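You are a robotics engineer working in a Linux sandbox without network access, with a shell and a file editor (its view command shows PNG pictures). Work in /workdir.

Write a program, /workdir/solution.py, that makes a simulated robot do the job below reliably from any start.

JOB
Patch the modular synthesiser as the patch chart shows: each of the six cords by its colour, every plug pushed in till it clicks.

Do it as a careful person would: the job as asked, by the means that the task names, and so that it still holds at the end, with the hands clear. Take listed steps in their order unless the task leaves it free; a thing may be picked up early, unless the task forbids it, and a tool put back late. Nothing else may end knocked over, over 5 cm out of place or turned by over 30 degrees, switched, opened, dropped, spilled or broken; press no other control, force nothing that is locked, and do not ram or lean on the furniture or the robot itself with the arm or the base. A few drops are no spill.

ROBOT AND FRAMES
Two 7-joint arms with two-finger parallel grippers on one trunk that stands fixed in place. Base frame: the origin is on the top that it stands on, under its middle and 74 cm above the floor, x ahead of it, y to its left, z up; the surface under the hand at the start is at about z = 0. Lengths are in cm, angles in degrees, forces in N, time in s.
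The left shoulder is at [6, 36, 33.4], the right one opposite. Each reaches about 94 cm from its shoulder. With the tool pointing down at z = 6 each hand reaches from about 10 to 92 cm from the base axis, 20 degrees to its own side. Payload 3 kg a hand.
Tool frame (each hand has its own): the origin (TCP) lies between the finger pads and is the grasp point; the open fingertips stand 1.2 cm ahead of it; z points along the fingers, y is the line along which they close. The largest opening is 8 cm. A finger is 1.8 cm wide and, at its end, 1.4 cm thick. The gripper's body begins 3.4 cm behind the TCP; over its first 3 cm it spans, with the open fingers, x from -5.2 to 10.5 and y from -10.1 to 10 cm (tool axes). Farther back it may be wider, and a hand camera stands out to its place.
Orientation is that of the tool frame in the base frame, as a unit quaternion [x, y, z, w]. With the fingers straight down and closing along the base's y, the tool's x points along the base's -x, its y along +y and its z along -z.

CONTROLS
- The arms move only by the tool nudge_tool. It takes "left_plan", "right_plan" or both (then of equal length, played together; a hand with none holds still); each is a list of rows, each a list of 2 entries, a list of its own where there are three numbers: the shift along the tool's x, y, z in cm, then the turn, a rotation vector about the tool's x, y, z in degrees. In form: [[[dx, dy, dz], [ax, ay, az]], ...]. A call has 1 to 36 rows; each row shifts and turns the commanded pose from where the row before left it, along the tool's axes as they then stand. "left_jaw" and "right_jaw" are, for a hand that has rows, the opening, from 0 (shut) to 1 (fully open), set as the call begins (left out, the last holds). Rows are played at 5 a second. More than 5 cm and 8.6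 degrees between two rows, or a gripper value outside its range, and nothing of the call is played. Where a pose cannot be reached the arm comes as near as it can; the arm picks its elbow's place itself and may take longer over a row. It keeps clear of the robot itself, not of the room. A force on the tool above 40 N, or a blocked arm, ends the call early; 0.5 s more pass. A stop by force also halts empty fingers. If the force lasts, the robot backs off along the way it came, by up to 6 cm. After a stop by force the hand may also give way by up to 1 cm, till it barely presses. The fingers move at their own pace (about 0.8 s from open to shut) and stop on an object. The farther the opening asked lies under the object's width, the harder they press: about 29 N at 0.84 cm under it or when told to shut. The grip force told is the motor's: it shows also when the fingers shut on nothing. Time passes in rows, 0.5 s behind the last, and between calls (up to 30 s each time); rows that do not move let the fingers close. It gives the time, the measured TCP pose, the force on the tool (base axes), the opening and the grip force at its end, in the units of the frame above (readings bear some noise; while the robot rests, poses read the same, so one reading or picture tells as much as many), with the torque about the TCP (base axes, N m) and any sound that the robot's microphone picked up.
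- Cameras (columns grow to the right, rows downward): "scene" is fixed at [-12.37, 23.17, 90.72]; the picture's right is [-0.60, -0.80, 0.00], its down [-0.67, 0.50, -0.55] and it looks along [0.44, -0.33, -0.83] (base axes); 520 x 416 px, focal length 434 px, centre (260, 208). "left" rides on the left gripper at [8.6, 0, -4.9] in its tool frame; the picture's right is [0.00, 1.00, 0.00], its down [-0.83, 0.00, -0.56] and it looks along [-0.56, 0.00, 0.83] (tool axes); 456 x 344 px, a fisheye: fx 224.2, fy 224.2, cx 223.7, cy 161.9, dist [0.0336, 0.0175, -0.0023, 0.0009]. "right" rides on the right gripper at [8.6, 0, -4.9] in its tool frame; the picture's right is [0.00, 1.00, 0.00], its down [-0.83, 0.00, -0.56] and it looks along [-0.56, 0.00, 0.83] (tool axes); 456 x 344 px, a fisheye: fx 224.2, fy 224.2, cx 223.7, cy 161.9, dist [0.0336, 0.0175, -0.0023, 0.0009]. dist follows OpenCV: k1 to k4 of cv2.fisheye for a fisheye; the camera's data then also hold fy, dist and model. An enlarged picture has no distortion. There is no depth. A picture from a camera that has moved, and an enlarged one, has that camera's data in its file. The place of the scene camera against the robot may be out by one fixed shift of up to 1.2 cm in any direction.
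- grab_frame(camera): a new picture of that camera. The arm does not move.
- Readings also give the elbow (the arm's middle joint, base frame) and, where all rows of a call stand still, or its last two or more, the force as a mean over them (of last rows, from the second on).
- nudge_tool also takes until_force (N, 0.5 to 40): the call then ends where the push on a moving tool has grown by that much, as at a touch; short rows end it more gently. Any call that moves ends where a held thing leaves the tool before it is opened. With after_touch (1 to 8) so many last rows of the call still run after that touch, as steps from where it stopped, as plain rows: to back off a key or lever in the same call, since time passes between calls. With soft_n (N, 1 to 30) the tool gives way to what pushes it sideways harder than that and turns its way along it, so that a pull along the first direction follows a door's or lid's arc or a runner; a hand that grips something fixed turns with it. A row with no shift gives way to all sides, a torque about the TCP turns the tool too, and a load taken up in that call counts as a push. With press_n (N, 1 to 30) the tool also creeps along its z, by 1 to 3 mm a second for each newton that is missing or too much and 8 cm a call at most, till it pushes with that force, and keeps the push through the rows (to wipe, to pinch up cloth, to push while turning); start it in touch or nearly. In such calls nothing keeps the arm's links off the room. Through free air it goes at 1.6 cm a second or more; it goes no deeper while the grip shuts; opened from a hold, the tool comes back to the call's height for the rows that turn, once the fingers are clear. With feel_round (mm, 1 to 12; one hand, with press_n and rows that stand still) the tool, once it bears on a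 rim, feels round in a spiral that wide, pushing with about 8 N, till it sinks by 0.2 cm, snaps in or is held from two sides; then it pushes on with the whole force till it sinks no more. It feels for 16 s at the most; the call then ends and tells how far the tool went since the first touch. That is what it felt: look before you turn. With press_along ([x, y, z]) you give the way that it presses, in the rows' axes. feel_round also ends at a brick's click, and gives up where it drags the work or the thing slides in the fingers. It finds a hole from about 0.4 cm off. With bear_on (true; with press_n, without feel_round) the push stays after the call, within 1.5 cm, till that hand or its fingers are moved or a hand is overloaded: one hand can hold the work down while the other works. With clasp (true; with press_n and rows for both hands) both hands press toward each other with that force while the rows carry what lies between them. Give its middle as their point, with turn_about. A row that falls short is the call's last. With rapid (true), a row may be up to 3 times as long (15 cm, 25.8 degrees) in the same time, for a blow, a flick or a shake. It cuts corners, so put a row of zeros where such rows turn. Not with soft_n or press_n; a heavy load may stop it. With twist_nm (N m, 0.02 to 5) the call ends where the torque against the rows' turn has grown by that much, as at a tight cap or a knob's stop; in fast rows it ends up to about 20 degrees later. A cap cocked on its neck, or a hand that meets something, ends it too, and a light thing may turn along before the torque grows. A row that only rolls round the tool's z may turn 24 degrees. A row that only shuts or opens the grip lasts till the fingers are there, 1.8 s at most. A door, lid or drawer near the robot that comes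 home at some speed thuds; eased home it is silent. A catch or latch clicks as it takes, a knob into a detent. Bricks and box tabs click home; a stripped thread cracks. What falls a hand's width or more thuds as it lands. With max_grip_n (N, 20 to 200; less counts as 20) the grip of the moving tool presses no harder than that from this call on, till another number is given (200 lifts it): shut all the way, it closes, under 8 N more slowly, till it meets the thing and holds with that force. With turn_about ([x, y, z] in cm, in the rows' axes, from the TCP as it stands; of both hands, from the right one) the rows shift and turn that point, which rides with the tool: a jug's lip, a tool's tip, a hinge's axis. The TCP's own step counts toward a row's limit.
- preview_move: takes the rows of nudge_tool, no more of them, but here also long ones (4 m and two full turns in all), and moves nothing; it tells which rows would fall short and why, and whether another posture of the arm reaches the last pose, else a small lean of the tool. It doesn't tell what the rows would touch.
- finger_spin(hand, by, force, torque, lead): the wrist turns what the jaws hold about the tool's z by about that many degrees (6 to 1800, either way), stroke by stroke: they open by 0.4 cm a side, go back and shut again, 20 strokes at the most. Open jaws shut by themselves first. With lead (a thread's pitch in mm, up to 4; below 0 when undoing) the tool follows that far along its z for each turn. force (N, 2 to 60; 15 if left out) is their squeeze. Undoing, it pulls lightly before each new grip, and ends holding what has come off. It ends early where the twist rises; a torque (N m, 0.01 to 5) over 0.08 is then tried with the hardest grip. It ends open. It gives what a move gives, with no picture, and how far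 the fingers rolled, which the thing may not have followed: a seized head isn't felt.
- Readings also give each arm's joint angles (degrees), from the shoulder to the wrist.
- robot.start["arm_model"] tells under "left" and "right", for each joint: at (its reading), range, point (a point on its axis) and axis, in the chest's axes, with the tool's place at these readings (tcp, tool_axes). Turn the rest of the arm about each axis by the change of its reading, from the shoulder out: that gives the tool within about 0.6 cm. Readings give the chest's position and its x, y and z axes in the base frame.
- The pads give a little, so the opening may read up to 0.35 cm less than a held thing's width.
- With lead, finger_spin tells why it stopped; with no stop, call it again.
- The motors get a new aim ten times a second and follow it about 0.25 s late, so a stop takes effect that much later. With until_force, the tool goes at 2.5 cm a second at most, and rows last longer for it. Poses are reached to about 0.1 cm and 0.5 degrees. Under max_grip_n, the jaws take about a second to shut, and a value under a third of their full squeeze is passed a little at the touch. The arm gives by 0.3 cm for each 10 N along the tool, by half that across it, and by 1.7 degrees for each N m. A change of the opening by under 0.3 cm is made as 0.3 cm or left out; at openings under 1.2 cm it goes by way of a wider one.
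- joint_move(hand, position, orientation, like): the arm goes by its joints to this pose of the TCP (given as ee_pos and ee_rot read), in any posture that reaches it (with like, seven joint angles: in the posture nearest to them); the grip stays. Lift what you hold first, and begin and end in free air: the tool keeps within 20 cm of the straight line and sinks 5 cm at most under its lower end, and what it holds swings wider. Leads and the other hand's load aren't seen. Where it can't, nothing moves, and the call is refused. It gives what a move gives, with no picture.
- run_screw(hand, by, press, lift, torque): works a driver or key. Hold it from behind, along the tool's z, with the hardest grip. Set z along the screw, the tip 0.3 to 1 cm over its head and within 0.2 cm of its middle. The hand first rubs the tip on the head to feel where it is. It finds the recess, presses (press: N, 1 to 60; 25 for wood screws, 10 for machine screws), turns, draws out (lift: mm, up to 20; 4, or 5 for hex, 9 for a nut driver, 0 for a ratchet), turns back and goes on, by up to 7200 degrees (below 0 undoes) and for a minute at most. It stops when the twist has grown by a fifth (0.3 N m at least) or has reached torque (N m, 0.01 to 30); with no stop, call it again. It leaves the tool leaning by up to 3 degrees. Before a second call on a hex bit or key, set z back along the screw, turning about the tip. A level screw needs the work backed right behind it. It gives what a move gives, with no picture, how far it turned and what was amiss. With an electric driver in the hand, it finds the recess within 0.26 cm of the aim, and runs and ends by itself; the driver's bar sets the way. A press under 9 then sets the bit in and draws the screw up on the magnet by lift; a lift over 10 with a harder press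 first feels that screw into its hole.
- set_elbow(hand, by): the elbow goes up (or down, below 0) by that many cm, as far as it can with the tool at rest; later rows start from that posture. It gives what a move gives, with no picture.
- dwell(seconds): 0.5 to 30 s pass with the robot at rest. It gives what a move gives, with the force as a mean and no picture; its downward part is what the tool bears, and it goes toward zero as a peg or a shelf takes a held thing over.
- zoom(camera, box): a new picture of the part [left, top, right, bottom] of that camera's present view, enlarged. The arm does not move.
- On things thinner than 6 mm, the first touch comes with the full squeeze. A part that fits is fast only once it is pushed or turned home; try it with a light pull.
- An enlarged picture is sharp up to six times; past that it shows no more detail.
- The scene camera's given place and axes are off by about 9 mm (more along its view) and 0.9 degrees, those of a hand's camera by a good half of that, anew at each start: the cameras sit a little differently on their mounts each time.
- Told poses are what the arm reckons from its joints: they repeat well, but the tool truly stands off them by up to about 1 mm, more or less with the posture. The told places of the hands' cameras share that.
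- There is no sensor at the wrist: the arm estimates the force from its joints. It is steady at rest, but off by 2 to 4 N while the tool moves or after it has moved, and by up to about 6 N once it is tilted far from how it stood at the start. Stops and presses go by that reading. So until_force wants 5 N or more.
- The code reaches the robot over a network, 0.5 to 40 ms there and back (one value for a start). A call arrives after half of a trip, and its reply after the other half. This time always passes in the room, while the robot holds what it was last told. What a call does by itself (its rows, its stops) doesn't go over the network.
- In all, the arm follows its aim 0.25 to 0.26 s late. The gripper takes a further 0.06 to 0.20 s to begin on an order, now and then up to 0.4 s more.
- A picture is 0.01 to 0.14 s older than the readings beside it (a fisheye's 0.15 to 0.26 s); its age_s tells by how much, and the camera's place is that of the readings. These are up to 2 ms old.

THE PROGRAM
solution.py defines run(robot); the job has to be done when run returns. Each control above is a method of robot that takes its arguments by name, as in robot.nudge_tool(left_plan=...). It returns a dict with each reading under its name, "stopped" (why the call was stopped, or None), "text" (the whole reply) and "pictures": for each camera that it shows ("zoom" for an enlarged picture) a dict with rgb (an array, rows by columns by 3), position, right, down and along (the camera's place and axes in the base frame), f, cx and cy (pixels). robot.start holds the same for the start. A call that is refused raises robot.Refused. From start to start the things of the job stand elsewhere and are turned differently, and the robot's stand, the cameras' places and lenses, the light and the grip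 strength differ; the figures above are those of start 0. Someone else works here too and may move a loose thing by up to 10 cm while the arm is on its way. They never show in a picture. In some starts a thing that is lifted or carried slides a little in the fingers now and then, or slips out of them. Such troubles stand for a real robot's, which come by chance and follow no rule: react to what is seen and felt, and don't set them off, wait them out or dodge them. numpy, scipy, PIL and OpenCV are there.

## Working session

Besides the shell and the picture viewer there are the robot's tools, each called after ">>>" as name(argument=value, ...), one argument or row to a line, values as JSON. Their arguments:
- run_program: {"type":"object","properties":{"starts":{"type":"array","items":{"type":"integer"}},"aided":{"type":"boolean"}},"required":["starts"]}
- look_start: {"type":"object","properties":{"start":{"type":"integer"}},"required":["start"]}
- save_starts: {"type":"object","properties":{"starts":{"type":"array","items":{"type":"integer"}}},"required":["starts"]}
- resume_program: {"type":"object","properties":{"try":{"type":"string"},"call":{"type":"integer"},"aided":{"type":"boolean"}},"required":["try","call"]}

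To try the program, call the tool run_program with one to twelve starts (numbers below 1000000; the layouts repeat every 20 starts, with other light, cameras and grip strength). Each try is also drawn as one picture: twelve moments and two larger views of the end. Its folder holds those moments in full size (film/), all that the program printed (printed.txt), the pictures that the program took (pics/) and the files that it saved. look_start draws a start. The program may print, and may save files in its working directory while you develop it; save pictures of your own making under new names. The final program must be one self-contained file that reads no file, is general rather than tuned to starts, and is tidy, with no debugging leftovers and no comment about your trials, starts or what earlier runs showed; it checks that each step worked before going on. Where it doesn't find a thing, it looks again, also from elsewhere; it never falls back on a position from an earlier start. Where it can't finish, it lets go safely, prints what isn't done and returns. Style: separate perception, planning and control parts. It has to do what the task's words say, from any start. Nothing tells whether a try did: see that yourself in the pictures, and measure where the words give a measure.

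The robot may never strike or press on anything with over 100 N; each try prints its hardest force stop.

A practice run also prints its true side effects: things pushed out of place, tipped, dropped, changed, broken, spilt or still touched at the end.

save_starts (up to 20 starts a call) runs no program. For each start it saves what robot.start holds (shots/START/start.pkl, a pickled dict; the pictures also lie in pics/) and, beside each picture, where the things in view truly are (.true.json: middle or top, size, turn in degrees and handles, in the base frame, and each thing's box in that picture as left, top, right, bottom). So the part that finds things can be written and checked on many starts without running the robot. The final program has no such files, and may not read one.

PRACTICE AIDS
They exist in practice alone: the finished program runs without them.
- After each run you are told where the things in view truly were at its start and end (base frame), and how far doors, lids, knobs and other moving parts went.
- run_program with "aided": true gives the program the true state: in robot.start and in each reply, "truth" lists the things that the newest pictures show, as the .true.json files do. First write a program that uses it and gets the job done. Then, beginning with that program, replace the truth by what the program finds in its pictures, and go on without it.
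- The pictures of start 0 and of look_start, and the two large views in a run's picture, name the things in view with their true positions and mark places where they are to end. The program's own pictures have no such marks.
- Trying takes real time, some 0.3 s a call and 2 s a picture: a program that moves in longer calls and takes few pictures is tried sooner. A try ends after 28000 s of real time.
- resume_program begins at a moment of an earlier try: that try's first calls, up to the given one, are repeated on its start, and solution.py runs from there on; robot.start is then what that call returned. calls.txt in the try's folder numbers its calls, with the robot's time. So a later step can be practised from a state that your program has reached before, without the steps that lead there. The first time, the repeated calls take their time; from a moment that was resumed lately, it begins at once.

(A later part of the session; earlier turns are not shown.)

View /workdir/tmp/sc0.png

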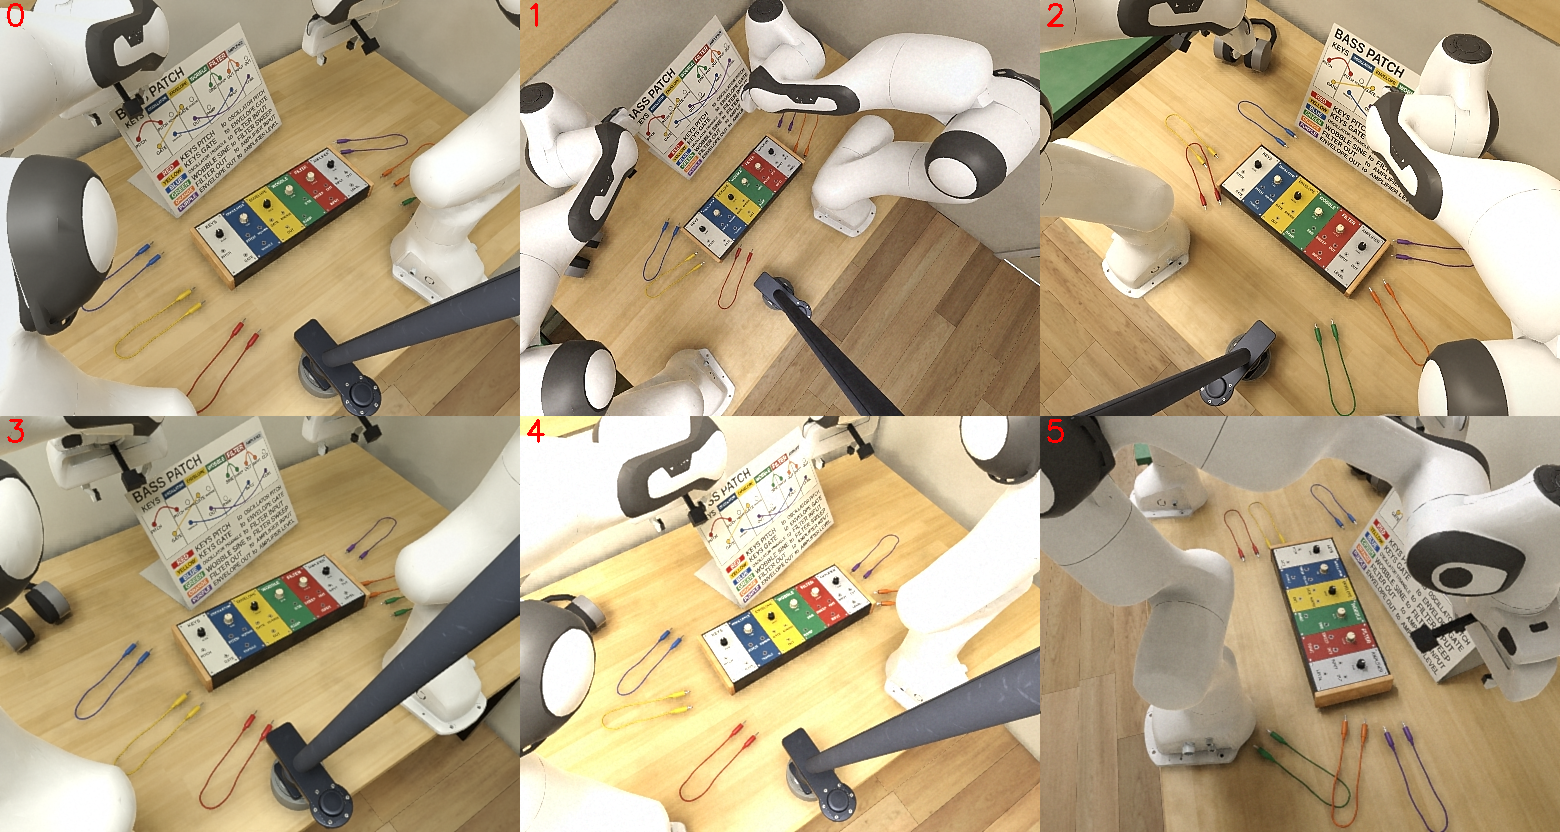

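View /workdir/tmp/sc1.png

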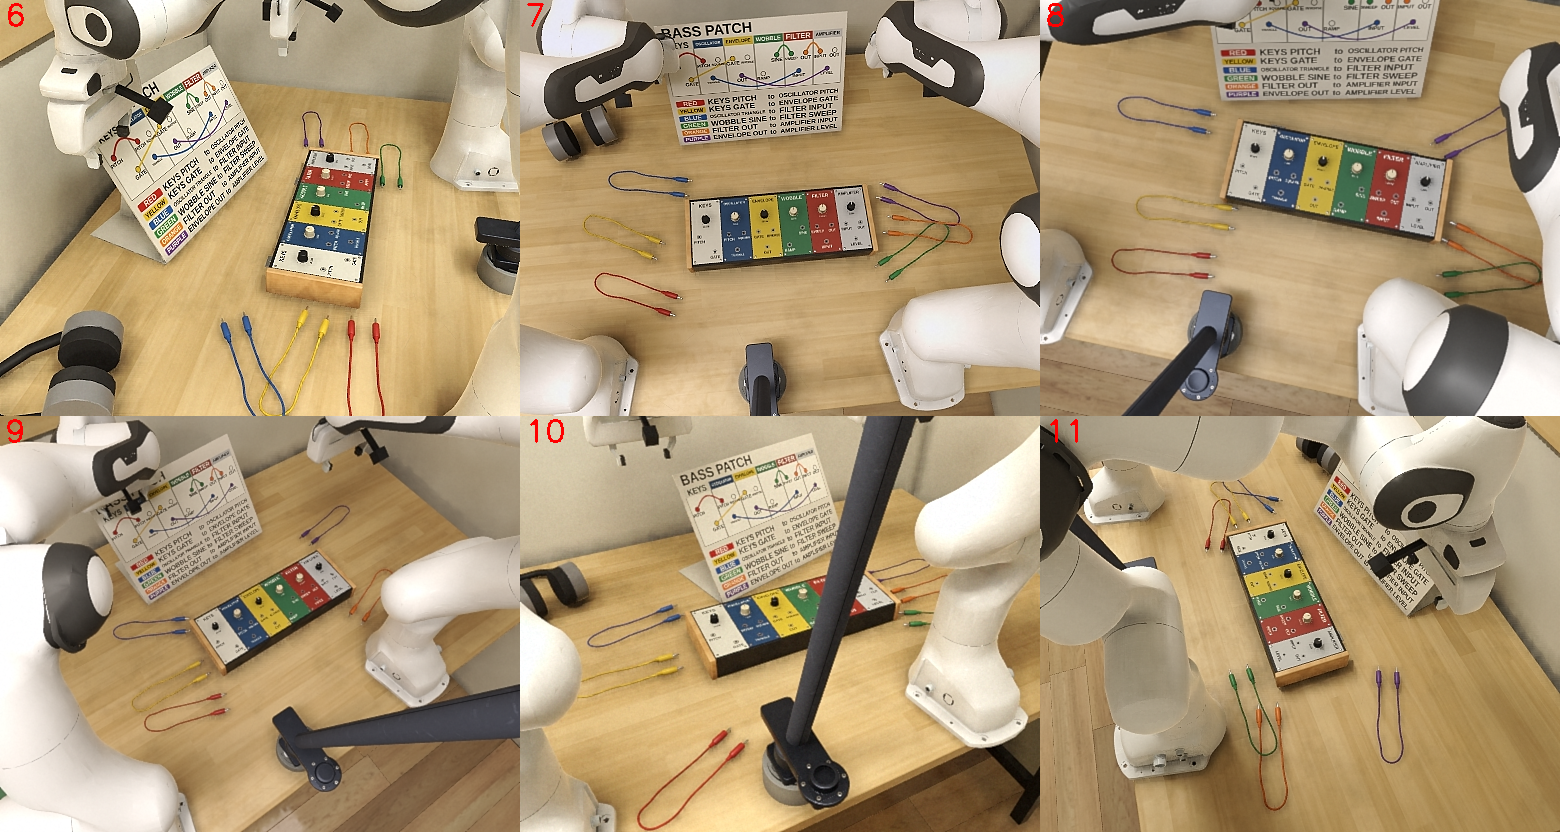

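View /workdir/tmp/sc2.png

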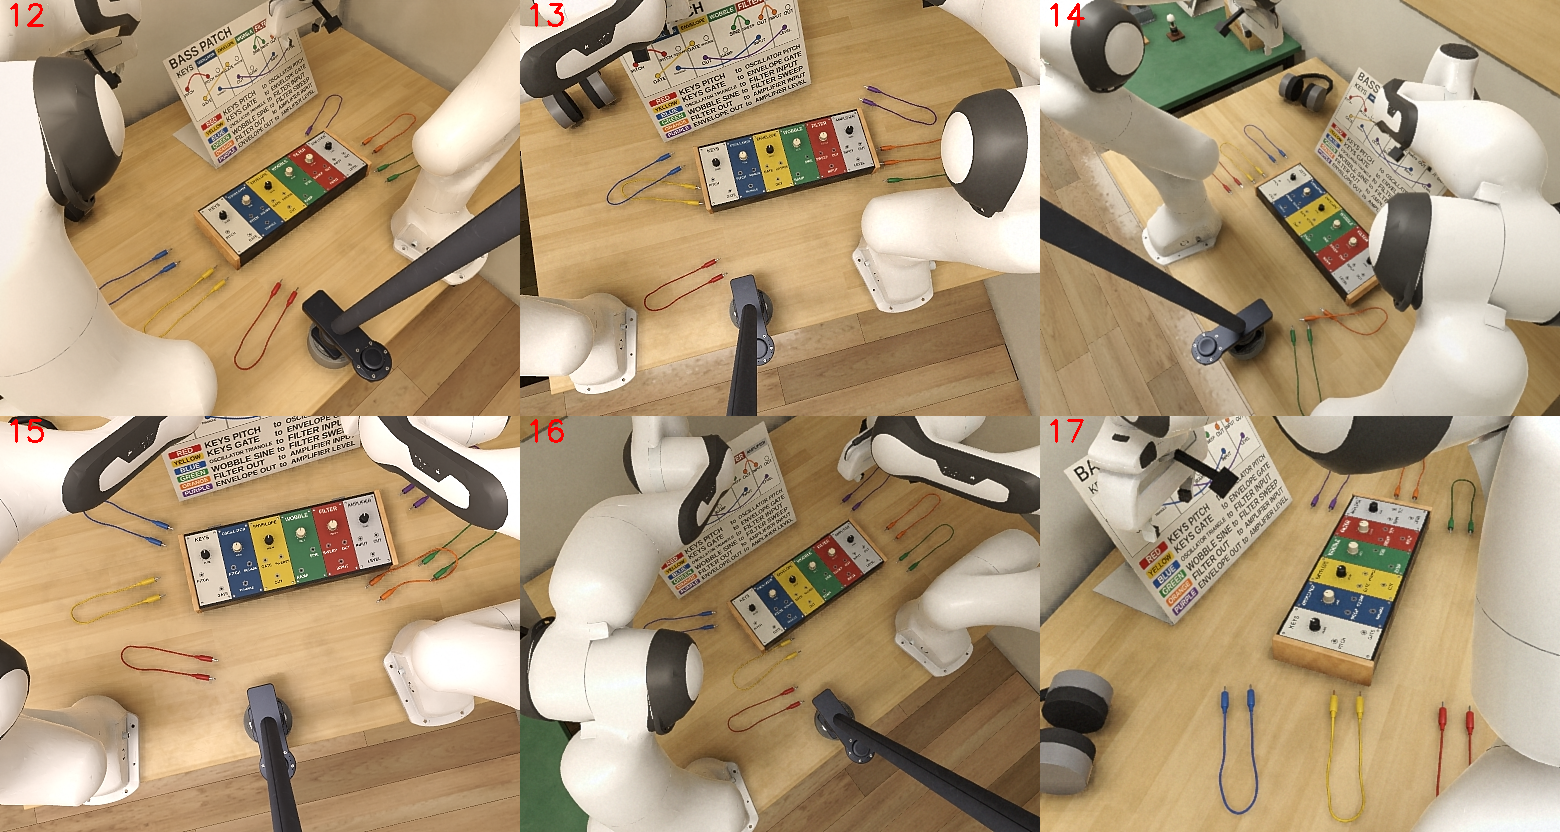

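View /workdir/tmp/sc3.png

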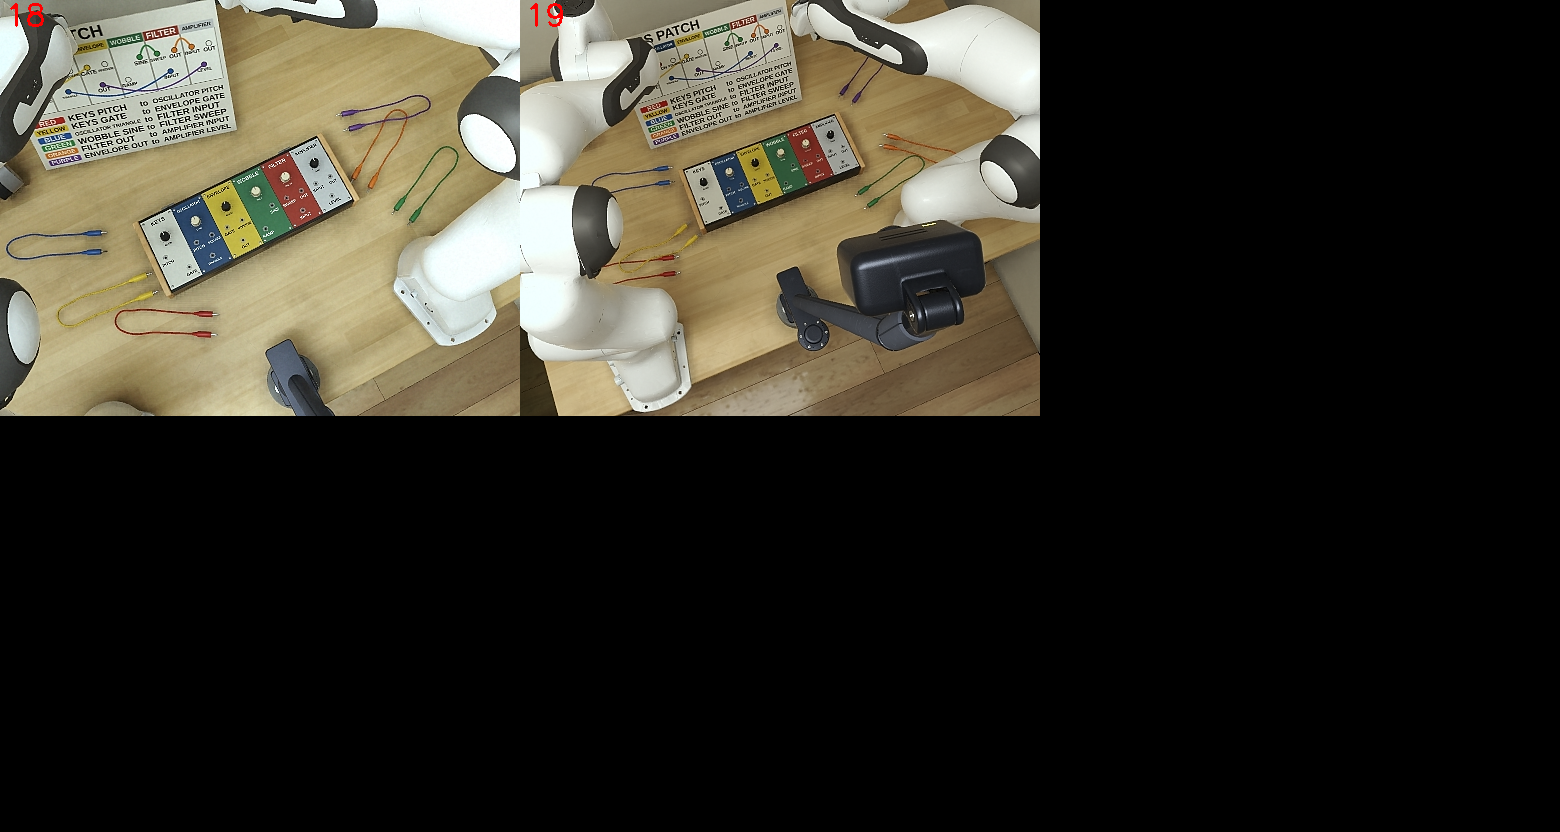

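```bash
cd /workdir; python3 - <<'E'
import json
for s in range(20):
    th={}
    seen=set()
    out=[]
    for c in ('scene','left','right'):
        d=json.load(open(f'shots/{s}/pics/000_{c}.true.json'))
        for t in d['things']:
            key=(t['name'],tuple(t.get('centre',[])))
            if key in seen: continue
            seen.add(key)
            if 'cord' not in t['name']: out.append(f"{t['name'][:3]}{'' if 'plug' in t['name'] else t}{t['centre'][:2]}/{t.get('yaw')}")
    print(s,' '.join(out))
E
cat > solution.py <<'E'
import numpy as np, pickle, cv2
from scipy.spatial.transform import Rotation as Rot
def pose(r,h):
    return np.array(r[h+'_ee_pos']), Rot.from_quat(r[h+'_ee_rot']).as_matrix()
def goto(robot,r,h,p,R,**kw):
    p0,R0=pose(r,h)
    rv=Rot.from_matrix(R0.T@R).as_rotvec()
    n=int(max(1,np.ceil(np.linalg.norm(p-p0)/3),np.ceil(np.degrees(np.linalg.norm(rv))/7)))
    rows=[];Rc=R0
    for i in range(n):
        rows.append([list(Rc.T@(p-p0)/n),list(np.degrees(rv)/n)])
        Rc=Rc@Rot.from_rotvec(rv/n).as_matrix()
    r=robot.nudge_tool(**{h+'_plan':rows},**kw)
    return r
def run(robot):
    r=robot.start
    print([m for m in dir(robot) if not m.startswith('_')])
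    z=robot.zoom(camera='scene',box=[180,130,390,300])
    print(z['text'], {k:(v if k!='rgb' else v.shape) for k,v in z['pictures']['zoom'].items()})
    z=robot.zoom(camera='scene',box=[100,10,320,230])
    D=np.diag([-1.,1,-1])
    R=Rot.from_euler('y',34,degrees=True).as_matrix()@D
    r=goto(robot,r,'right',np.array([32,-30,24.]),D)
    print(r['text'], list(r['pictures']), r.keys())
    r=goto(robot,r,'right',np.array([28,-17,22.]),R)
    print(r['text'])
    z=robot.grab_frame(camera='right')
    print(z['text'])
    z=robot.zoom(camera='right',box=[60,40,400,300])
    print(z['text'], {k:(v if k!='rgb' else v.shape) for k,v in z['pictures']['zoom'].items()})
    z=robot.zoom(camera='right',box=[170,110,290,210])
    print(z['text'], {k:(v if k!='rgb' else v.shape) for k,v in z['pictures']['zoom'].items()})
    r=goto(robot,r,'left',np.array([30,16,12.]),R)
    z=robot.zoom(camera='left',box=[130,70,330,250])
    print(z['text'], {k:(v if k!='rgb' else v.shape) for k,v in z['pictures']['zoom'].items()})
    print(z.get('truth'))
E
```

```text
0 red[13.5, 7.2]/-163.0 red[17.3, 8.4]/-163.0 yel[26.6, 13.2]/1.0 yel[30.6, 13.2]/1.0 blu[42.3, 14.3]/-171.0 blu[46.2, 14.9]/9.0 gre[18.1, -44.4]/172.0 ora[23.8, -47.2]/2.0 ora[27.8, -47.1]/2.0 pur[39.9, -43.6]/-28.0 pur[43.4, -45.4]/-28.0
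1 red[14.6, -3.1]/-161.0 red[18.4, -1.8]/-161.0 yel[25.4, 10.2]/-16.0 yel[29.2, 9.1]/-16.0 blu[39.1, 5.9]/-162.0 blu[42.9, 7.1]/17.0 gre[10.2, -46.5]/-16.0 gre[14.0, -47.6]/165.0 ora[22.9, -43.0]/22.0 ora[26.6, -41.5]/22.0
2 red[20.5, 35.6]/154.0 red[24.0, 33.7]/154.0 yel[28.6, 44.7]/-43.0 yel[32.5, 44.2]/-8.0 blu[47.3, 31.8]/179.0 blu[51.3, 31.8]/-2.0 gre[14.2, -8.6]/-36.0 gre[17.5, -11.0]/144.0 ora[29.8, -13.5]/-22.0 ora[33.6, -15.0]/-21.0
3 red[11.5, -0.9]/-154.0 red[15.1, 0.8]/-155.0 yel[23.0, 9.2]/15.0 yel[26.9, 10.3]/15.0 blu[40.7, 12.3]/-155.0 blu[44.3, 14.0]/25.0 gre[19.4, -43.7]/-10.0 gre[23.4, -44.4]/170.0 ora[27.2, -41.8]/-13.0 ora[31.1, -42.7]/-13.0 pur[38.9, -49.2]/16.0
4 red[13.5, 6.5]/-166.0 red[17.4, 7.5]/-166.0 yel[28.6, 16.1]/-19.0 yel[32.4, 14.8]/-19.0 blu[45.6, 9.1]/-158.0 blu[49.4, 10.6]/22.0 gre[21.0, -46.8]/-105.0 ora[25.5, -43.4]/151.0 ora[29.0, -45.3]/-27.0 pur[36.0, -45.5]/16.0 pur[39.8, -44.4]/16.0
5 red[18.2, 8.0]/-173.0 red[22.1, 8.5]/-174.0 yel[26.0, 9.6]/8.0 yel[29.9, 10.1]/7.0 blu[46.6, 12.8]/-167.0 blu[50.5, 13.7]/12.0 gre[12.9, -45.4]/39.0 gre[16.0, -42.8]/-140.0 ora[29.7, -44.3]/157.0 ora[33.3, -46.0]/155.0
6 red[22.2, 19.1]/-173.0 red[26.1, 19.6]/-174.0 yel[30.5, 20.4]/-15.0 yel[34.2, 19.3]/172.0 blu[43.1, 22.8]/28.0 blu[46.0, 25.0]/32.0 gre[19.8, -25.3]/3.0 gre[23.9, -25.1]/-176.0 ora[28.0, -35.1]/6.0 ora[32.0, -34.6]/6.0
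7 red[16.7, 20.6]/157.0 red[20.3, 19.0]/157.0 yel[30.3, 24.5]/-28.0 yel[33.8, 22.6]/-29.0 blu[45.0, 16.8]/167.0 blu[48.9, 15.8]/-14.0 gre[20.0, -32.5]/-151.0 gre[23.5, -30.6]/-154.0 ora[30.1, -34.1]/-19.0 ora[33.9, -35.9]/-14.0
8 red[9.9, 5.3]/-172.0 red[13.9, 5.8]/-173.0 yel[20.3, 3.5]/3.0 yel[24.3, 3.7]/2.0 blu[39.1, 12.7]/179.0 blu[43.1, 12.6]/-1.0 gre[16.0, -43.4]/16.0 gre[20.0, -42.4]/17.0 ora[26.0, -42.4]/164.0 ora[29.7, -43.6]/165.0
9 red[17.7, 10.2]/162.0 red[21.5, 9.0]/162.0 yel[28.0, 9.4]/-4.0 yel[32.0, 9.1]/-5.0 blu[42.6, 7.6]/152.0 blu[46.1, 5.7]/-29.0 gre[12.3, -46.5]/34.0 gre[15.6, -44.3]/-146.0 ora[17.8, -36.7]/20.0 ora[21.5, -35.3]/20.0
10 red[8.2, 6.3]/-154.0 red[11.8, 8.0]/-155.0 yel[30.8, 11.3]/-4.0 yel[34.8, 11.0]/-4.0 blu[46.4, 6.1]/-173.0 blu[50.4, 6.6]/7.0 gre[22.0, -41.0]/-21.0 gre[25.8, -42.4]/159.0 ora[30.0, -44.6]/0.0 ora[34.0, -44.5]/1.0
11 red[20.4, 11.5]/-45.0 red[24.1, 10.0]/-22.0 yel[29.1, 17.6]/-96.0 yel[33.0, 18.3]/-171.0 blu[40.2, 19.2]/24.0 blu[42.6, 22.7]/51.0 gre[16.6, -28.9]/-179.0 gre[20.6, -28.8]/-179.0 ora[19.7, -38.6]/-14.0 ora[23.6, -39.5]/-14.0
12 red[12.5, -0.6]/-160.0 red[16.2, 0.8]/-160.0 yel[24.8, 9.8]/3.0 yel[28.8, 10.0]/3.0 blu[35.6, 15.8]/175.0 blu[39.6, 15.5]/-6.0 gre[20.5, -42.3]/-10.0 gre[24.5, -42.9]/171.0 ora[29.7, -47.2]/2.0 ora[33.7, -47.1]/2.0
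13 red[9.4, 6.2]/-167.0 red[13.3, 7.0]/-167.0 yel[29.0, 7.9]/-21.0 yel[33.3, 7.8]/-25.0 blu[38.6, 10.5]/2.0 blu[42.8, 12.5]/14.0 gre[22.3, -42.1]/171.0 ora[27.0, -42.6]/-7.0 ora[31.0, -43.0]/-7.0 pur[44.7, -42.2]/-37.0
14 red[19.5, 41.3]/-176.0 red[23.4, 41.6]/-176.0 yel[27.4, 40.7]/4.0 yel[31.4, 41.0]/4.0 blu[37.5, 43.2]/-178.0 blu[41.5, 43.3]/1.0 gre[9.7, -6.4]/-29.0 gre[13.1, -8.6]/161.0 ora[19.9, -7.4]/-165.0 ora[15.4, -5.5]/-78.0
15 red[11.6, 11.3]/158.0 red[15.3, 9.8]/158.0 yel[30.6, 18.1]/5.0 yel[34.6, 18.4]/4.0 blu[42.7, 15.2]/146.0 blu[46.0, 12.9]/-35.0 gre[21.9, -43.1]/23.0 gre[25.5, -41.5]/24.0 ora[19.9, -30.7]/-155.0 ora[23.5, -29.1]/24.0
16 red[9.0, 5.6]/168.0 red[12.9, 4.7]/168.0 yel[20.0, -1.8]/-9.0 yel[23.9, -2.4]/-10.0 blu[40.2, 12.2]/153.0 blu[43.7, 10.4]/-27.0 gre[20.1, -45.2]/3.0 gre[24.1, -44.9]/-177.0 ora[30.0, -48.8]/3.0 ora[34.0, -48.6]/4.0
17 red[9.6, 5.7]/-169.0 red[13.5, 6.4]/-170.0 yel[25.7, 8.9]/17.0 yel[29.5, 10.0]/16.0 blu[41.8, 13.4]/-154.0 blu[45.4, 15.1]/25.0 gre[17.2, -41.0]/7.0 gre[21.2, -40.5]/-172.0 ora[30.5, -48.6]/5.0 ora[34.4, -48.2]/5.0
18 red[15.7, 11.4]/151.0 red[19.1, 9.4]/150.0 yel[28.0, 18.6]/-6.0 yel[32.0, 18.1]/-7.0 blu[41.1, 24.5]/157.0 blu[44.7, 22.9]/-24.0 gre[17.4, -38.4]/24.0 gre[21.0, -36.8]/-155.0 ora[27.9, -34.3]/33.0 ora[31.2, -32.1]/32.0
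19 red[18.9, 25.3]/-17.0 red[22.8, 24.3]/165.0 yel[25.0, 17.3]/-159.0 yel[28.7, 18.8]/-159.0 blu[41.7, 19.0]/166.0 blu[45.6, 18.1]/-14.0 gre[16.9, -27.4]/-165.0 gre[20.9, -26.7]/12.0 ora[29.4, -38.0]/145.0 ora[31.7, -40.1]/-39.0
```

>>> run_program(
  starts=[0],
  aided=true,
)

```text
start 0: the program ran to its end; ended at 7 s after 9 calls; force stops 0; side effects: none; picture: runs/003_start0/film.png
truly, at the start (base frame, cm): red patch cord middle [12.3, 18.1, 0.2]; red patch plug middle [13.5, 7.2, 0.6], turned -163.0 degrees; red patch plug middle [17.3, 8.4, 0.6], turned -163.0 degrees; yellow patch cord middle [28.3, 24.0, 0.2]; yellow patch plug middle [26.6, 13.2, 0.6], turned 1.0 degrees; yellow patch plug middle [30.6, 13.2, 0.6], turned 1.0 degrees; blue patch cord middle [42.5, 25.3, 0.2]; blue patch plug middle [42.3, 14.3, 0.6], turned -171.0 degrees; blue patch plug middle [46.2, 14.9, 0.6], turned 9.0 degrees; green patch plug middle [18.1, -44.4, 0.6], turned 172.0 degrees; orange patch cord middle [26.2, -58.0, 0.2]; orange patch plug middle [23.8, -47.2, 0.6], turned 2.0 degrees; orange patch plug middle [27.8, -47.1, 0.6], turned 2.0 degrees; purple patch cord middle [36.6, -54.1, 0.2]; purple patch plug middle [39.9, -43.6, 0.6], turned -28.0 degrees; purple patch plug middle [43.4, -45.4, 0.6], turned -28.0 degrees
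truly, at the end (base frame, cm): red patch cord middle [12.3, 18.1, 0.2]; red patch plug middle [13.5, 7.2, 0.6], turned -163.0 degrees; red patch plug middle [17.3, 8.4, 0.6], turned -163.0 degrees; yellow patch cord middle [28.3, 24.0, 0.2]; yellow patch plug middle [26.6, 13.2, 0.6], turned 1.0 degrees; yellow patch plug middle [30.6, 13.2, 0.6], turned 1.0 degrees; blue patch cord middle [42.5, 25.3, 0.2]; blue patch plug middle [42.3, 14.3, 0.6], turned -171.0 degrees; blue patch plug middle [46.2, 14.9, 0.6], turned 9.0 degrees; green patch cord middle [14.7, -54.8, 0.2]; green patch plug middle [14.2, -43.8, 0.6], turned -8.0 degrees; green patch plug middle [18.1, -44.4, 0.6], turned 172.0 degrees; orange patch cord middle [26.2, -58.0, 0.2]; orange patch plug middle [23.8, -47.2, 0.6], turned 2.0 degrees; orange patch plug middle [27.8, -47.1, 0.6], turned 2.0 degrees; purple patch cord middle [36.6, -54.1, 0.2]
'down': array([ 1.   , -0.   ,  0.009]), 'along': array([ 0.009 , -0.0013, -1.    ]), 'f': 455.1, 'cx': 211.6, 'cy': 232.7, 'age_s': 0.176, 'rgb': (456, 456, 3)}
[{'name': 'red patch cord', 'centre': [12.3, 18.1, 0.2], 'corners': [[12.8, 9.5, 0.6], [16.6, 10.7, 0.6], [11.7, 25.1, 0.2], [8.9, 24.3, 0.2]], 'top_z': 0.6}, {'name': 'red patch plug', 'centre': [13.5, 7.2, 0.6], 'size': [1.2, 1.2, 5.2], 'yaw': -163.0, 'tilt': 90, 'foot_top_z': [0.0, 1.2]}, {'name': 'red patch plug', 'centre': [17.3, 8.4, 0.6], 'size': [1.2, 1.2, 5.2], 'yaw': -163.0, 'tilt': 90, 'foot_top_z': [0.0, 1.2]}, {'name': 'yellow patch cord', 'centre': [28.3, 24.0, 0.2], 'corners': [[26.6, 15.6, 0.6], [30.5, 15.6, 0.6], [29.6, 30.9, 0.2], [26.4, 30.6, 0.2]], 'top_z': 0.6}, {'name': 'yellow patch plug', 'centre': [26.6, 13.2, 0.6], 'size': [1.2, 1.2, 5.2], 'yaw': 1.0, 'tilt': 90, 'foot_top_z':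 [0.0, 1.2]}, {'name': 'yellow patch plug', 'centre': [30.6, 13.2, 0.6], 'size': [1.2, 1.2, 5.2], 'yaw': 1.0, 'tilt': 90, 'foot_top_z': [0.0, 1.2]}, {'name': 'blue patch cord', 'centre': [42.5, 25.3, 0.2], 'corners': [[41.9, 16.7, 0.6], [45.8, 17.3, 0.6], [42.5, 32.5, 0.2], [40.0, 31.9, 0.2]], 'top_z': 0.6}, {'name': 'blue patch plug', 'centre': [42.3, 14.3, 0.6], 'size': [1.2, 1.2, 5.2], 'yaw': -171.0, 'tilt': 90, 'foot_top_z': [0.0, 1.2]}, {'name': 'blue patch plug', 'centre': [46.2, 14.9, 0.6], 'size': [1.2, 1.2, 5.2], 'yaw': 9.0, 'tilt': 90, 'foot_top_z': [0.0, 1.2]}, {'name': 'green patch cord', 'centre': [14.7, -54.8, 0.2], 'corners': [[15.1, -61.8, 0.2], [17.8, -46.8, 0.6], [13.8, -46.2, 0.6], [12.3, -61.4, 0.2]], 'top_z': 0.6}, {'name': 'green patch plug', 'centre': [14.2, -43.8, 0.6], 'size': [1.2, 1.2, 5.2], 'yaw': -8.0, 'tilt': 90, 'foot_top_z': [0.0, 1.2]}, {'name': 'green patch plug', 'centre': [18.1, -44.4, 0.6], 'size': [1.2, 1.2, 5.2], 'yaw': 172.0, 'tilt': 90, 'foot_top_z': [0.0, 1.2]}, {'name': 'orange patch cord', 'centre': [26.2, -58.0, 0.2], 'corners': [[25.2, -65.3, 0.2], [28.0, -64.9, 0.2], [27.9, -49.5, 0.6], [23.9, -49.6, 0.6]], 'top_z': 0.6}, {'name': 'orange patch plug', 'centre': [23.8, -47.2, 0.6], 'size': [1.2, 1.2, 5.2], 'yaw': 2.0, 'tilt': 90, 'foot_top_z': [0.0, 1.2]}, {'name': 'orange patch plug', 'centre': [27.8, -47.1, 0.6], 'size': [1.2, 1.2, 5.2], 'yaw': 2.0, 'tilt': 90, 'foot_top_z': [0.0, 1.2]}, {'name': 'purple patch cord', 'centre': [36.6, -54.1, 0.2], 'corners': [[34.7, -61.0, 0.2], [42.3, -47.5, 0.6], [38.8, -45.7, 0.6], [32.1, -59.9, 0.2]], 'top_z': 0.6}]
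```

```bash
cd /workdir/runs/003_start0; ls -R . | head -80; cat calls.txt; cut -c1-900 printed.txt
```

```text
.:
calls.txt
film
film.png
pics
printed.txt
solution.py

./film:
00_0s.png
01_0s.png
02_0s.png
03_7s.png
04_7s.png
05_7s.png
06_7s.png
07_7s.png
08_7s.png
09_7s.png
10_7s.png
11_7s.png

./pics:
000_left.json
000_left.png
000_right.json
000_right.png
000_scene.json
000_scene.png
001_zoom.json
001_zoom.png
002_zoom.json
002_zoom.png
005_right.json
005_right.png
006_zoom.json
006_zoom.png
007_zoom.json
007_zoom.png
010_zoom.json
010_zoom.png
1 0.0 s zoom
2 0.0 s zoom
3 2.2 s nudge_tool
4 3.7 s nudge_tool
5 3.7 s grab_frame
6 3.7 s zoom
7 3.8 s zoom
8 6.7 s nudge_tool
9 6.7 s zoom
['Refused', 'start']
2.45 times; it has an f, cx and cy of its own {'position': array([-12.37,  23.17,  90.72]), 'right': array([-0.5955, -0.8033,  0.    ]), 'down': array([-0.6705,  0.4971, -0.5508]), 'along': array([ 0.4424, -0.328 , -0.8347]), 'f': 1062.6, 'cx': 198.8, 'cy': 190.9, 'age_s': 0.044, 'rgb': (416, 520, 3)}
time_s: 2.2
left_ee_pos: [55.04, 7.45, 33.77]
left_ee_rot: [0.0, 1.0, 0.0, 0.0]
left_force: [-0.3, 0.6, -0.4]
left_wrist_torque: [0.05, 0.01, 0.03]
left_width: 8.01
left_grip_force: 0.1
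left_joint angles: [25.4, 3.1, 4.9, 113.8, -0.3, 63.1, 30.4]
left_elbow: [14.71, 31.09, 64.49]
right_ee_pos: [32.03, -30.0, 23.96]
right_ee_rot: [-0.001, 1.0, -0.002, 0.002]
right_force: [0.3, -0.9, -1.6]
right_wrist_torque: [0.29, -0.17, -0.34]
right_width: 8.01
right_grip_force: 0.1
right_joint angles: [-1.4, -49.8, 18.0, 173.9, 16.3, 55.4, 0.9]
right_elbow: [-12.99, -33.0, 59.79]
right joints allow a turn about the tool's z of: [150.0, -210.0]
chest position: [-0.01, 0.01, 33.39]
chest axes: [[1.0, 0.0, 0.0], [0.0, 1.0, 0.0], [0.0, 0.0, 1.0]] [] dict_keys(['stopped', 'text', 'time_s', 'left_ee_pos', 'left_ee_rot', 'left_force', 'left_wrist_torque', 'left_width', 'left_grip_force', 'left_joint angles', 'left_elbow', 'right_ee_pos', 'right_ee_rot', 'right_force', 'right_wrist_torque', 'right_width', 'right_grip_force', 'right_joint angles', 'right_elbow', "right joints allow a turn about the tool's z of", 'chest position', 'chest axes', 'truth', 'pictures'])
time_s: 3.7
left_ee_pos: [55.04, 7.46, 33.77]
left_ee_rot: [0.0, 1.0, 0.0, 0.0]
left_force: [-0.2, -0.1, -0.7]
left_wrist_torque: [0.1, 0.04, 0.26]
left_width: 8.01
left_grip_force: 0.1
left_joint angles: [25.4, 3.1, 4.9, 113.8, -0.3, 63.0, 30.4]
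left_elbow: [14.71, 31.09, 64.49]
right_ee_pos: [27.99, -16.94, 22.15]
right_ee_rot: [0.001, 0.956, 0.0, -0.292]
right_force: [0.2, -1.1, -0.1]
right_wrist_torque: [0.42, -0.16, -0.17]
right_width: 8.01
right_grip_force: 0.1
right_joint angles: [4.6, -18.7, 26.1, 152.8, 23.6, 77.1, 15.2]
right_elbow: [2.59, -32.59, 65.69]
right joints allow a turn about the tool's z of: [130.0, -230.0]
chest position: [-0.01, 0.02, 33.39]
chest axes: [[1.0, 0.0, 0.0], [0.0, 1.0, 0.0], [0.0, 0.0, 1.0]]
taken
0.96 times; it has an f, cx and cy of its own {'position': array([ 23.64, -16.93,  31.01]), 'right': array([0.0024, 1.    , 0.001 ]), 'down': array([ 1.    , -0.0024,  0.0042]), 'along': array([ 0.0042,  0.001 , -1.    ]), 'f': 215.4, 'cx': 215.4, 'cy': 213.9, 'age_s': 0.178, 'rgb': (456, 456, 3)}
3.65 times; it has an f, cx and cy of its own {'position': array([ 23.64, -16.93,  31.01]), 'right': array([0.0026, 1.    , 0.0013]), 'down': array([ 1.    , -0.0026,  0.0042]), 'along': array([ 0.0042,  0.0013, -1.    ]), 'f': 819.3, 'cx': 202.6, 'cy': 235.3, 'age_s': 0.198, 'rgb': (456, 456, 3)}
2.03 times; it has an f, cx and cy of its own {'position': array([25.53, 15.93, 20.82]), 'right': array([ 0.    ,  1.    , -0.0013]), 'down': array([ 1.   , -0.   ,  0.009]), 'along': array([ 0.009 , -0.0013, -1.    ]), 'f': 455.1, 'cx': 211.6, 'cy': 232.7, 'age_s': 0.176, 'rgb': (456, 456, 3)}
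[{'name': 'red patch cord', 'centre': [12.3, 18.1, 0.2], 'corners': [[12.8, 9.5, 0.6], [16.6, 10.7, 0.6], [11.7, 25.1, 0.2], [8.9, 24.3, 0.2]], 'top_z': 0.6}, {'name': 'red patch plug', 'centre': [13.5, 7.2, 0.6], 'size': [1.2, 1.2, 5.2], 'yaw': -163.0, 'tilt': 90, 'foot_top_z': [0.0, 1.2]}, {'name': 'red patch plug', 'centre': [17.3, 8.4, 0.6], 'size': [1.2, 1.2, 5.2], 'yaw': -163.0, 'tilt': 90, 'foot_top_z': [0.0, 1.2]}, {'name': 'yellow patch cord', 'centre': [28.3, 24.0, 0.2], 'corners': [[26.6, 15.6, 0.6], [30.5, 15.6, 0.6], [29.6, 30.9, 0.2], [26.4, 30.6, 0.2]], 'top_z': 0.6}, {'name': 'yellow patch plug', 'centre': [26.6, 13.2, 0.6], 'size': [1.2, 1.2, 5.2], 'yaw': 1.0, 'tilt': 90, 'foot_top_z': [0.0, 1.2]}, {'name': 'yellow patch plug', 'centre': [30.6, 13.2, 0.6], 'size': [1.2, 1.2, 5.2], 'yaw': 1.0, 'tilt': 90, 'foot_top_z': [0.0, 1.2]}, {'name': 'blue patch cord', 'centre': [4
```

View /workdir/runs/003_start0/film.png

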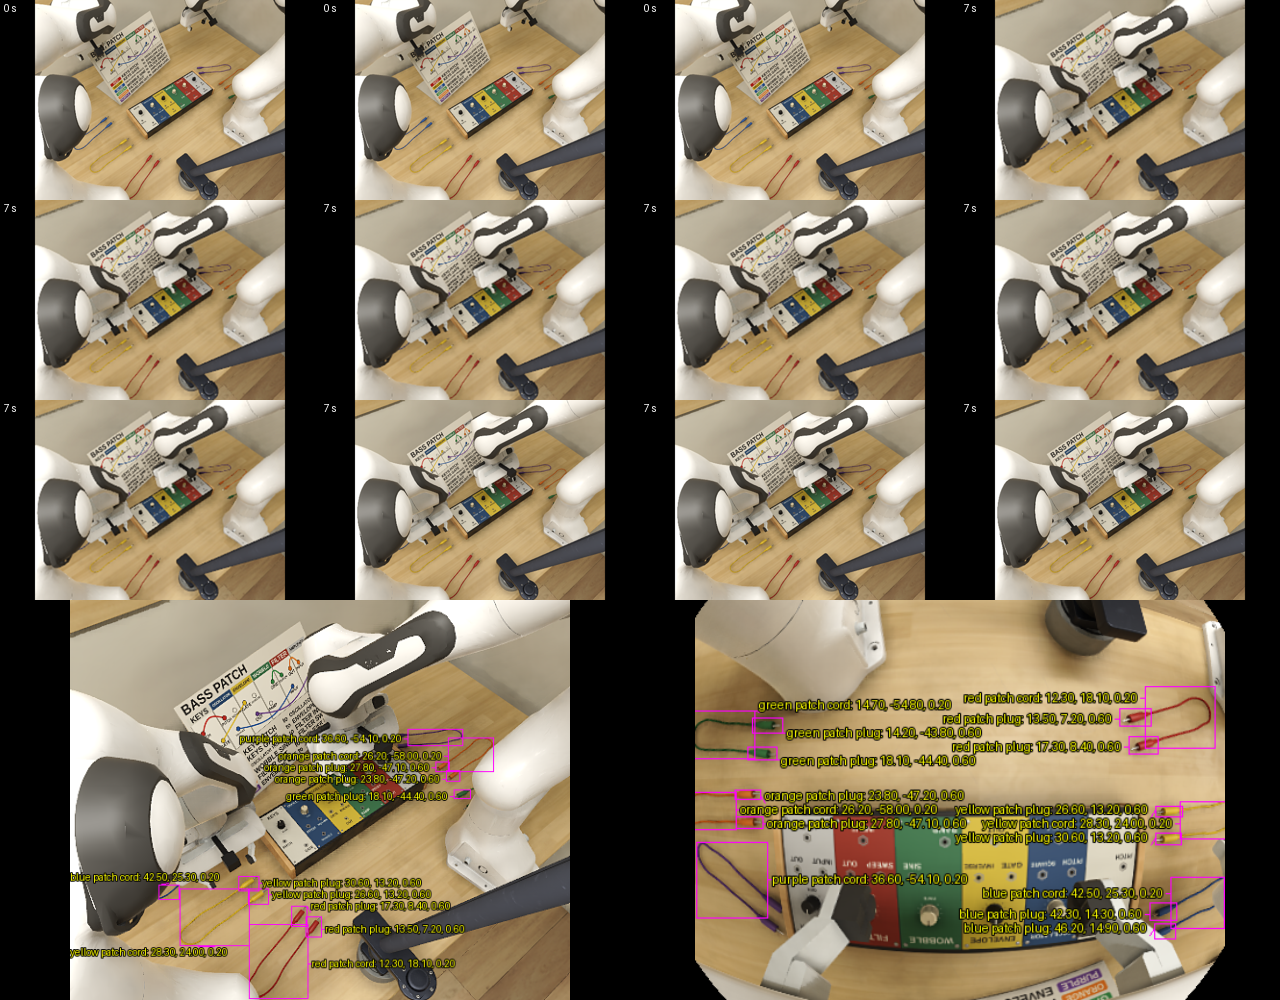

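```bash
cd /workdir/runs/003_start0/pics; python3 -c "
import cv2,numpy as np
a=[cv2.imread(f) for f in ['001_zoom.png','002_zoom.png','006_zoom.png','007_zoom.png','010_zoom.png','005_right.png']]
def pad(i):
    o=np.zeros((456,520,3),np.uint8);o[:i.shape[0],:i.shape[1]]=i;return o
a=[pad(i) for i in a]
cv2.imwrite('/workdir/tmp/a.png',np.vstack([np.hstack(a[:3]),np.hstack(a[3:])]))"
```

```text
(no output)
```

View /workdir/tmp/a.png

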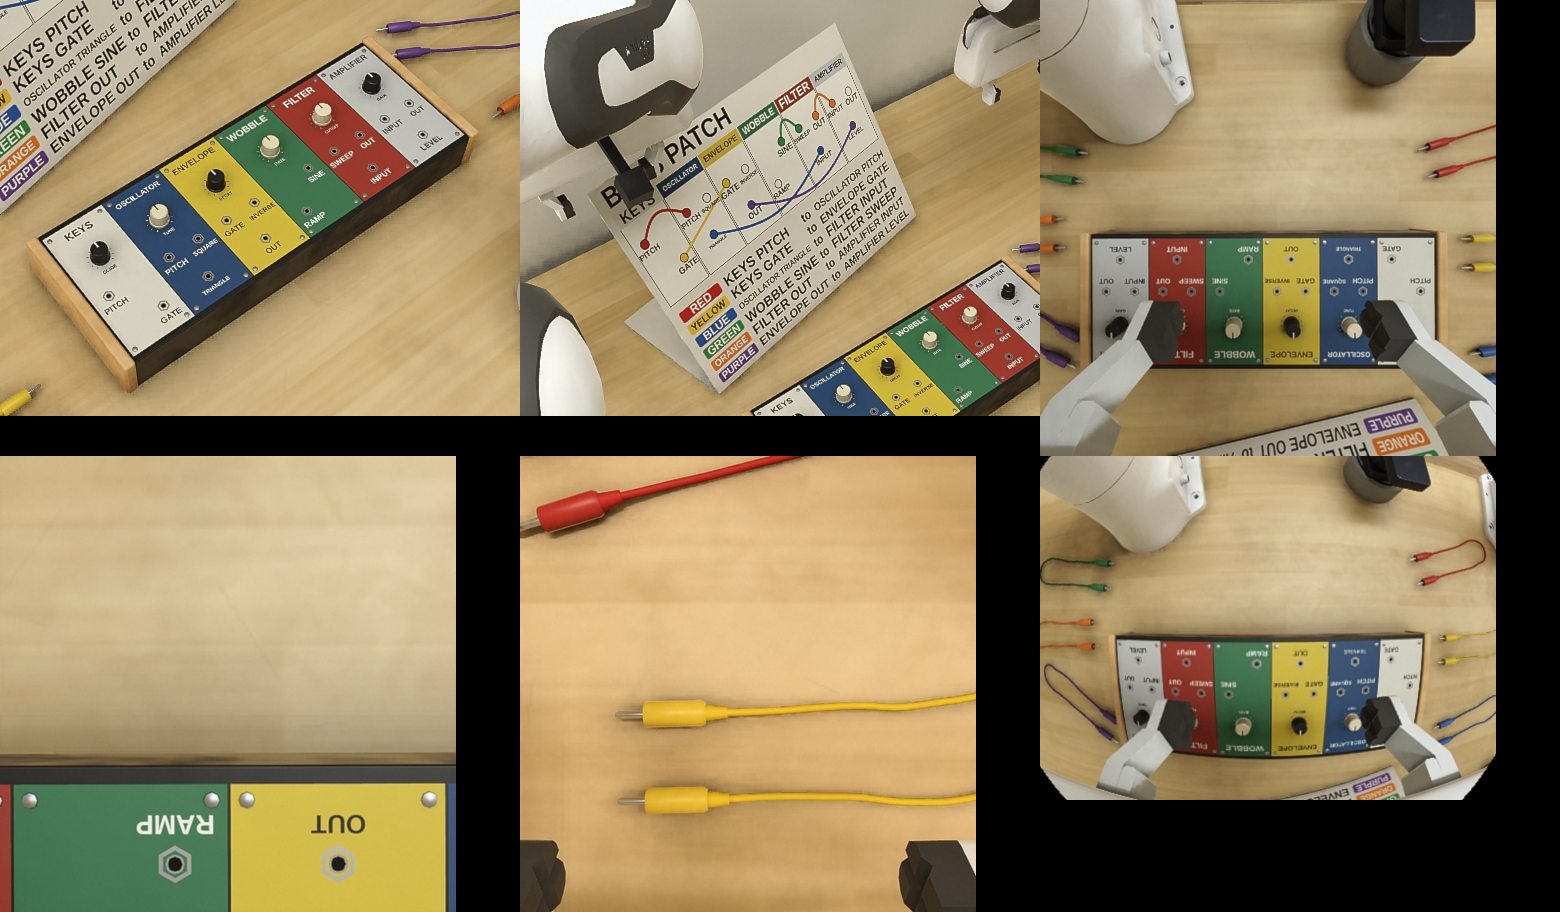

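```bash
cd /workdir; mkdir -p dev; cat > dev/lib.py <<'E'
import numpy as np, pickle, cv2, time
from scipy.spatial.transform import Rotation as Rot
LOG=open('log.txt','a')
def log(*a):
    print(*a,file=LOG,flush=True)
np.set_printoptions(precision=2,suppress=True,linewidth=200)
D=np.diag([-1.,1,-1])
def rx(a): return Rot.from_euler('x',a,degrees=True).as_matrix()
def ry(a): return Rot.from_euler('y',a,degrees=True).as_matrix()
def rz(a): return Rot.from_euler('z',a,degrees=True).as_matrix()
def V(*a): return np.array(a,float)
class Rig:
    def __init__(s,robot):
        s.robot=robot; s.r=robot.start; s.n=0
        s.cmd={h:s.pose(h) for h in('left','right')}
    def pose(s,h):
        return np.array(s.r[h+'_ee_pos']), Rot.from_quat(s.r[h+'_ee_rot']).as_matrix()
    def rows(s,h,p,R,step=3,astep=7,n=None):
        p0,R0=s.cmd[h]
        rv=Rot.from_matrix(R0.T@R).as_rotvec()
        n=n or int(max(1,np.ceil(np.linalg.norm(p-p0)/step),np.ceil(np.degrees(np.linalg.norm(rv))/astep)))
        rows=[];Rc=R0
        for i in range(n):
            rows.append([list(Rc.T@(p-p0)/n),list(np.degrees(rv)/n)])
            Rc=Rc@Rot.from_rotvec(rv/n).as_matrix()
        return rows
    def go(s,h,p,R=None,jaw=None,step=3,astep=7,hold=0,**kw):
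        p=np.array(p,float); R=s.cmd[h][1] if R is None else R
        rows=s.rows(h,p,R,step,astep)+[[[0,0,0],[0,0,0]]]*hold
        if jaw is not None: kw[h+'_jaw']=jaw/8
        for i in range(0,len(rows),36):
            s.r=s.robot.nudge_tool(**{h+'_plan':rows[i:i+36]},**kw)
            if s.r['stopped']: break
        s.cmd[h]=s.pose(h) if (s.r['stopped'] or 'press_n' in kw) else (p,R)
        s.rep(h,p,R)
        return s.r
    def rep(s,h,p,R):
        q,Q=s.pose(h)
        extra=[l for l in s.r['text'].split('\n') if not l.startswith(('left_','right_','chest','time_s','left joints','right joints'))]
        log(f"t={s.r['time_s']} {h} at {q} err {q-p} {np.degrees(Rot.from_matrix(Q@R.T).as_rotvec())} F {s.r[h+'_force']} w {s.r[h+'_width']} g {s.r[h+'_grip_force']} q {s.r[h+'_joint angles']} stop {s.r['stopped']} {extra}")
    def jm(s,h,p,R,**kw):
        s.r=s.robot.joint_move(hand=h,position=list(map(float,p)),orientation=list(Rot.from_matrix(R).as_quat()),**kw)
        s.cmd[h]=(np.array(p,float),R); s.rep(h,np.array(p),R)
    def jaw(s,h,w,**kw):
        return s.go(h,s.cmd[h][0],jaw=w,**kw)
    def save(s,name,pic):
        pic=dict(pic); pic['poses']={h:s.pose(h) for h in('left','right')}; pic['widths']={h:s.r[h+'_width'] for h in('left','right')}
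        pickle.dump(pic,open(name+'.pkl','wb')); cv2.imwrite('my_'+name+'.png',pic['rgb'][:,:,::-1])
        return pic
    def grab(s,cam,name):
        z=s.robot.grab_frame(camera=cam); s.truth=z.get('truth'); return s.save(name,z['pictures'][cam])
    def look(s,cam,point,half,name):
        """zoom centred on a base-frame point; half = half-width in px"""
        c=s.robot.start['pictures'][cam] if cam in s.robot.start['pictures'] else s.robot.grab_frame(camera=cam)['pictures'][cam]
        if cam=='scene':
            d=np.array(point)-c['position']; u=c['cx']+c['f']*(d@c['right'])/(d@c['along']); v=c['cy']+c['f']*(d@c['down'])/(d@c['along']); W,H=520,416; hy=half*0.8
        else:
            p,R=s.pose(cam); d=R.T@(np.array(point)-p)-V(8.6,0,-4.9)
            x,y,z=d[1],d@V(-.826,0,-.563),d@V(-.563,0,.826)
            r=np.hypot(x,y)+1e-9; t=np.arctan2(r,z); td=t*(1+.0336*t**2+.0175*t**4-.0023*t**6+.0009*t**8)
            u=223.7+224.2*td*x/r; v=161.9+224.2*td*y/r; W,H=456,344; hy=half
        u=np.clip(u,half,W-half); v=np.clip(v,hy,H-hy)
        z=s.robot.zoom(camera=cam,box=[int(u-half),int(v-hy),int(u+half),int(v+hy)]); s.truth=z.get('truth')
        return s.save(name,z['pictures']['zoom'])
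E
cat > dev/mont.py <<'E'
import sys,cv2,glob,numpy as np
def mont(files,out,cols=3,W=520,H=456):
    ims=[]
    for f in files:
        i=cv2.imread(f) if isinstance(f,str) else f
        k=min(W/i.shape[1],H/i.shape[0])
        if k<1: i=cv2.resize(i,None,fx=k,fy=k,interpolation=cv2.INTER_AREA)
        o=np.zeros((H,W,3),np.uint8);o[:i.shape[0],:i.shape[1]]=i[:H,:W]
        if isinstance(f,str): cv2.putText(o,f.split('/')[-1][:-4],(4,16),0,.55,(255,0,255),2)
        ims.append(o)
    while len(ims)%cols: ims.append(np.zeros((H,W,3),np.uint8))
    cv2.imwrite(out,np.vstack([np.hstack(ims[i:i+cols]) for i in range(0,len(ims),cols)]))
if __name__=='__main__':
    cols=int(sys.argv[1]); W=min(520,1600//cols)
    mont(sys.argv[2:],'/workdir/tmp/a.png',cols,W,int(W*456/520))
E
cat > dev/e1.py <<'E'
def run(robot):
    g=Rig(robot); t0=time.time()
    # left hand picks the yellow plug, vertical
    g.go('left',[36,14,25],D)
    R=rz(90)@D   # tool x = -y
    g.go('left',[30.6,13.4,6],R,jaw=2.5)
    g.look('left',[30.6,13.4,.6],80,'a0')
    g.go('left',[30.6,13.4,1.45],R,step=1.5)
    g.look('left',[30.6,13.4,.6],80,'a1')
    g.jaw('left',0)
    g.look('left',[30.6,13.4,.6],80,'a2')
    g.go('left',[30.6,13.4,12],R)
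    g.look('scene',[30,18,6],90,'a3')
    g.go('left',[30.6,8,30],R)
    g.go('right',[42,-25,30],D)
    log('real',time.time()-t0)
    # right camera looks along +y
    Rr=rx(90)@rz(0)@ry(34)@D
    g.go('right',[30,-15,30],rx(75)@ry(34)@D)
    g.go('left',[32,8,30],D)
    g.grab('right','a4')
    g.look('right',[32,8,33],90,'a5')
    g.look('scene',[30,12,20],120,'a6')
    g.go('left',[32,8,45],D)
    g.grab('right','a7')
    g.look('right',[32,8,35],130,'a8')
    log('real',time.time()-t0)
E
cat dev/lib.py dev/e1.py > solution.py
```

```text
(no output)
```

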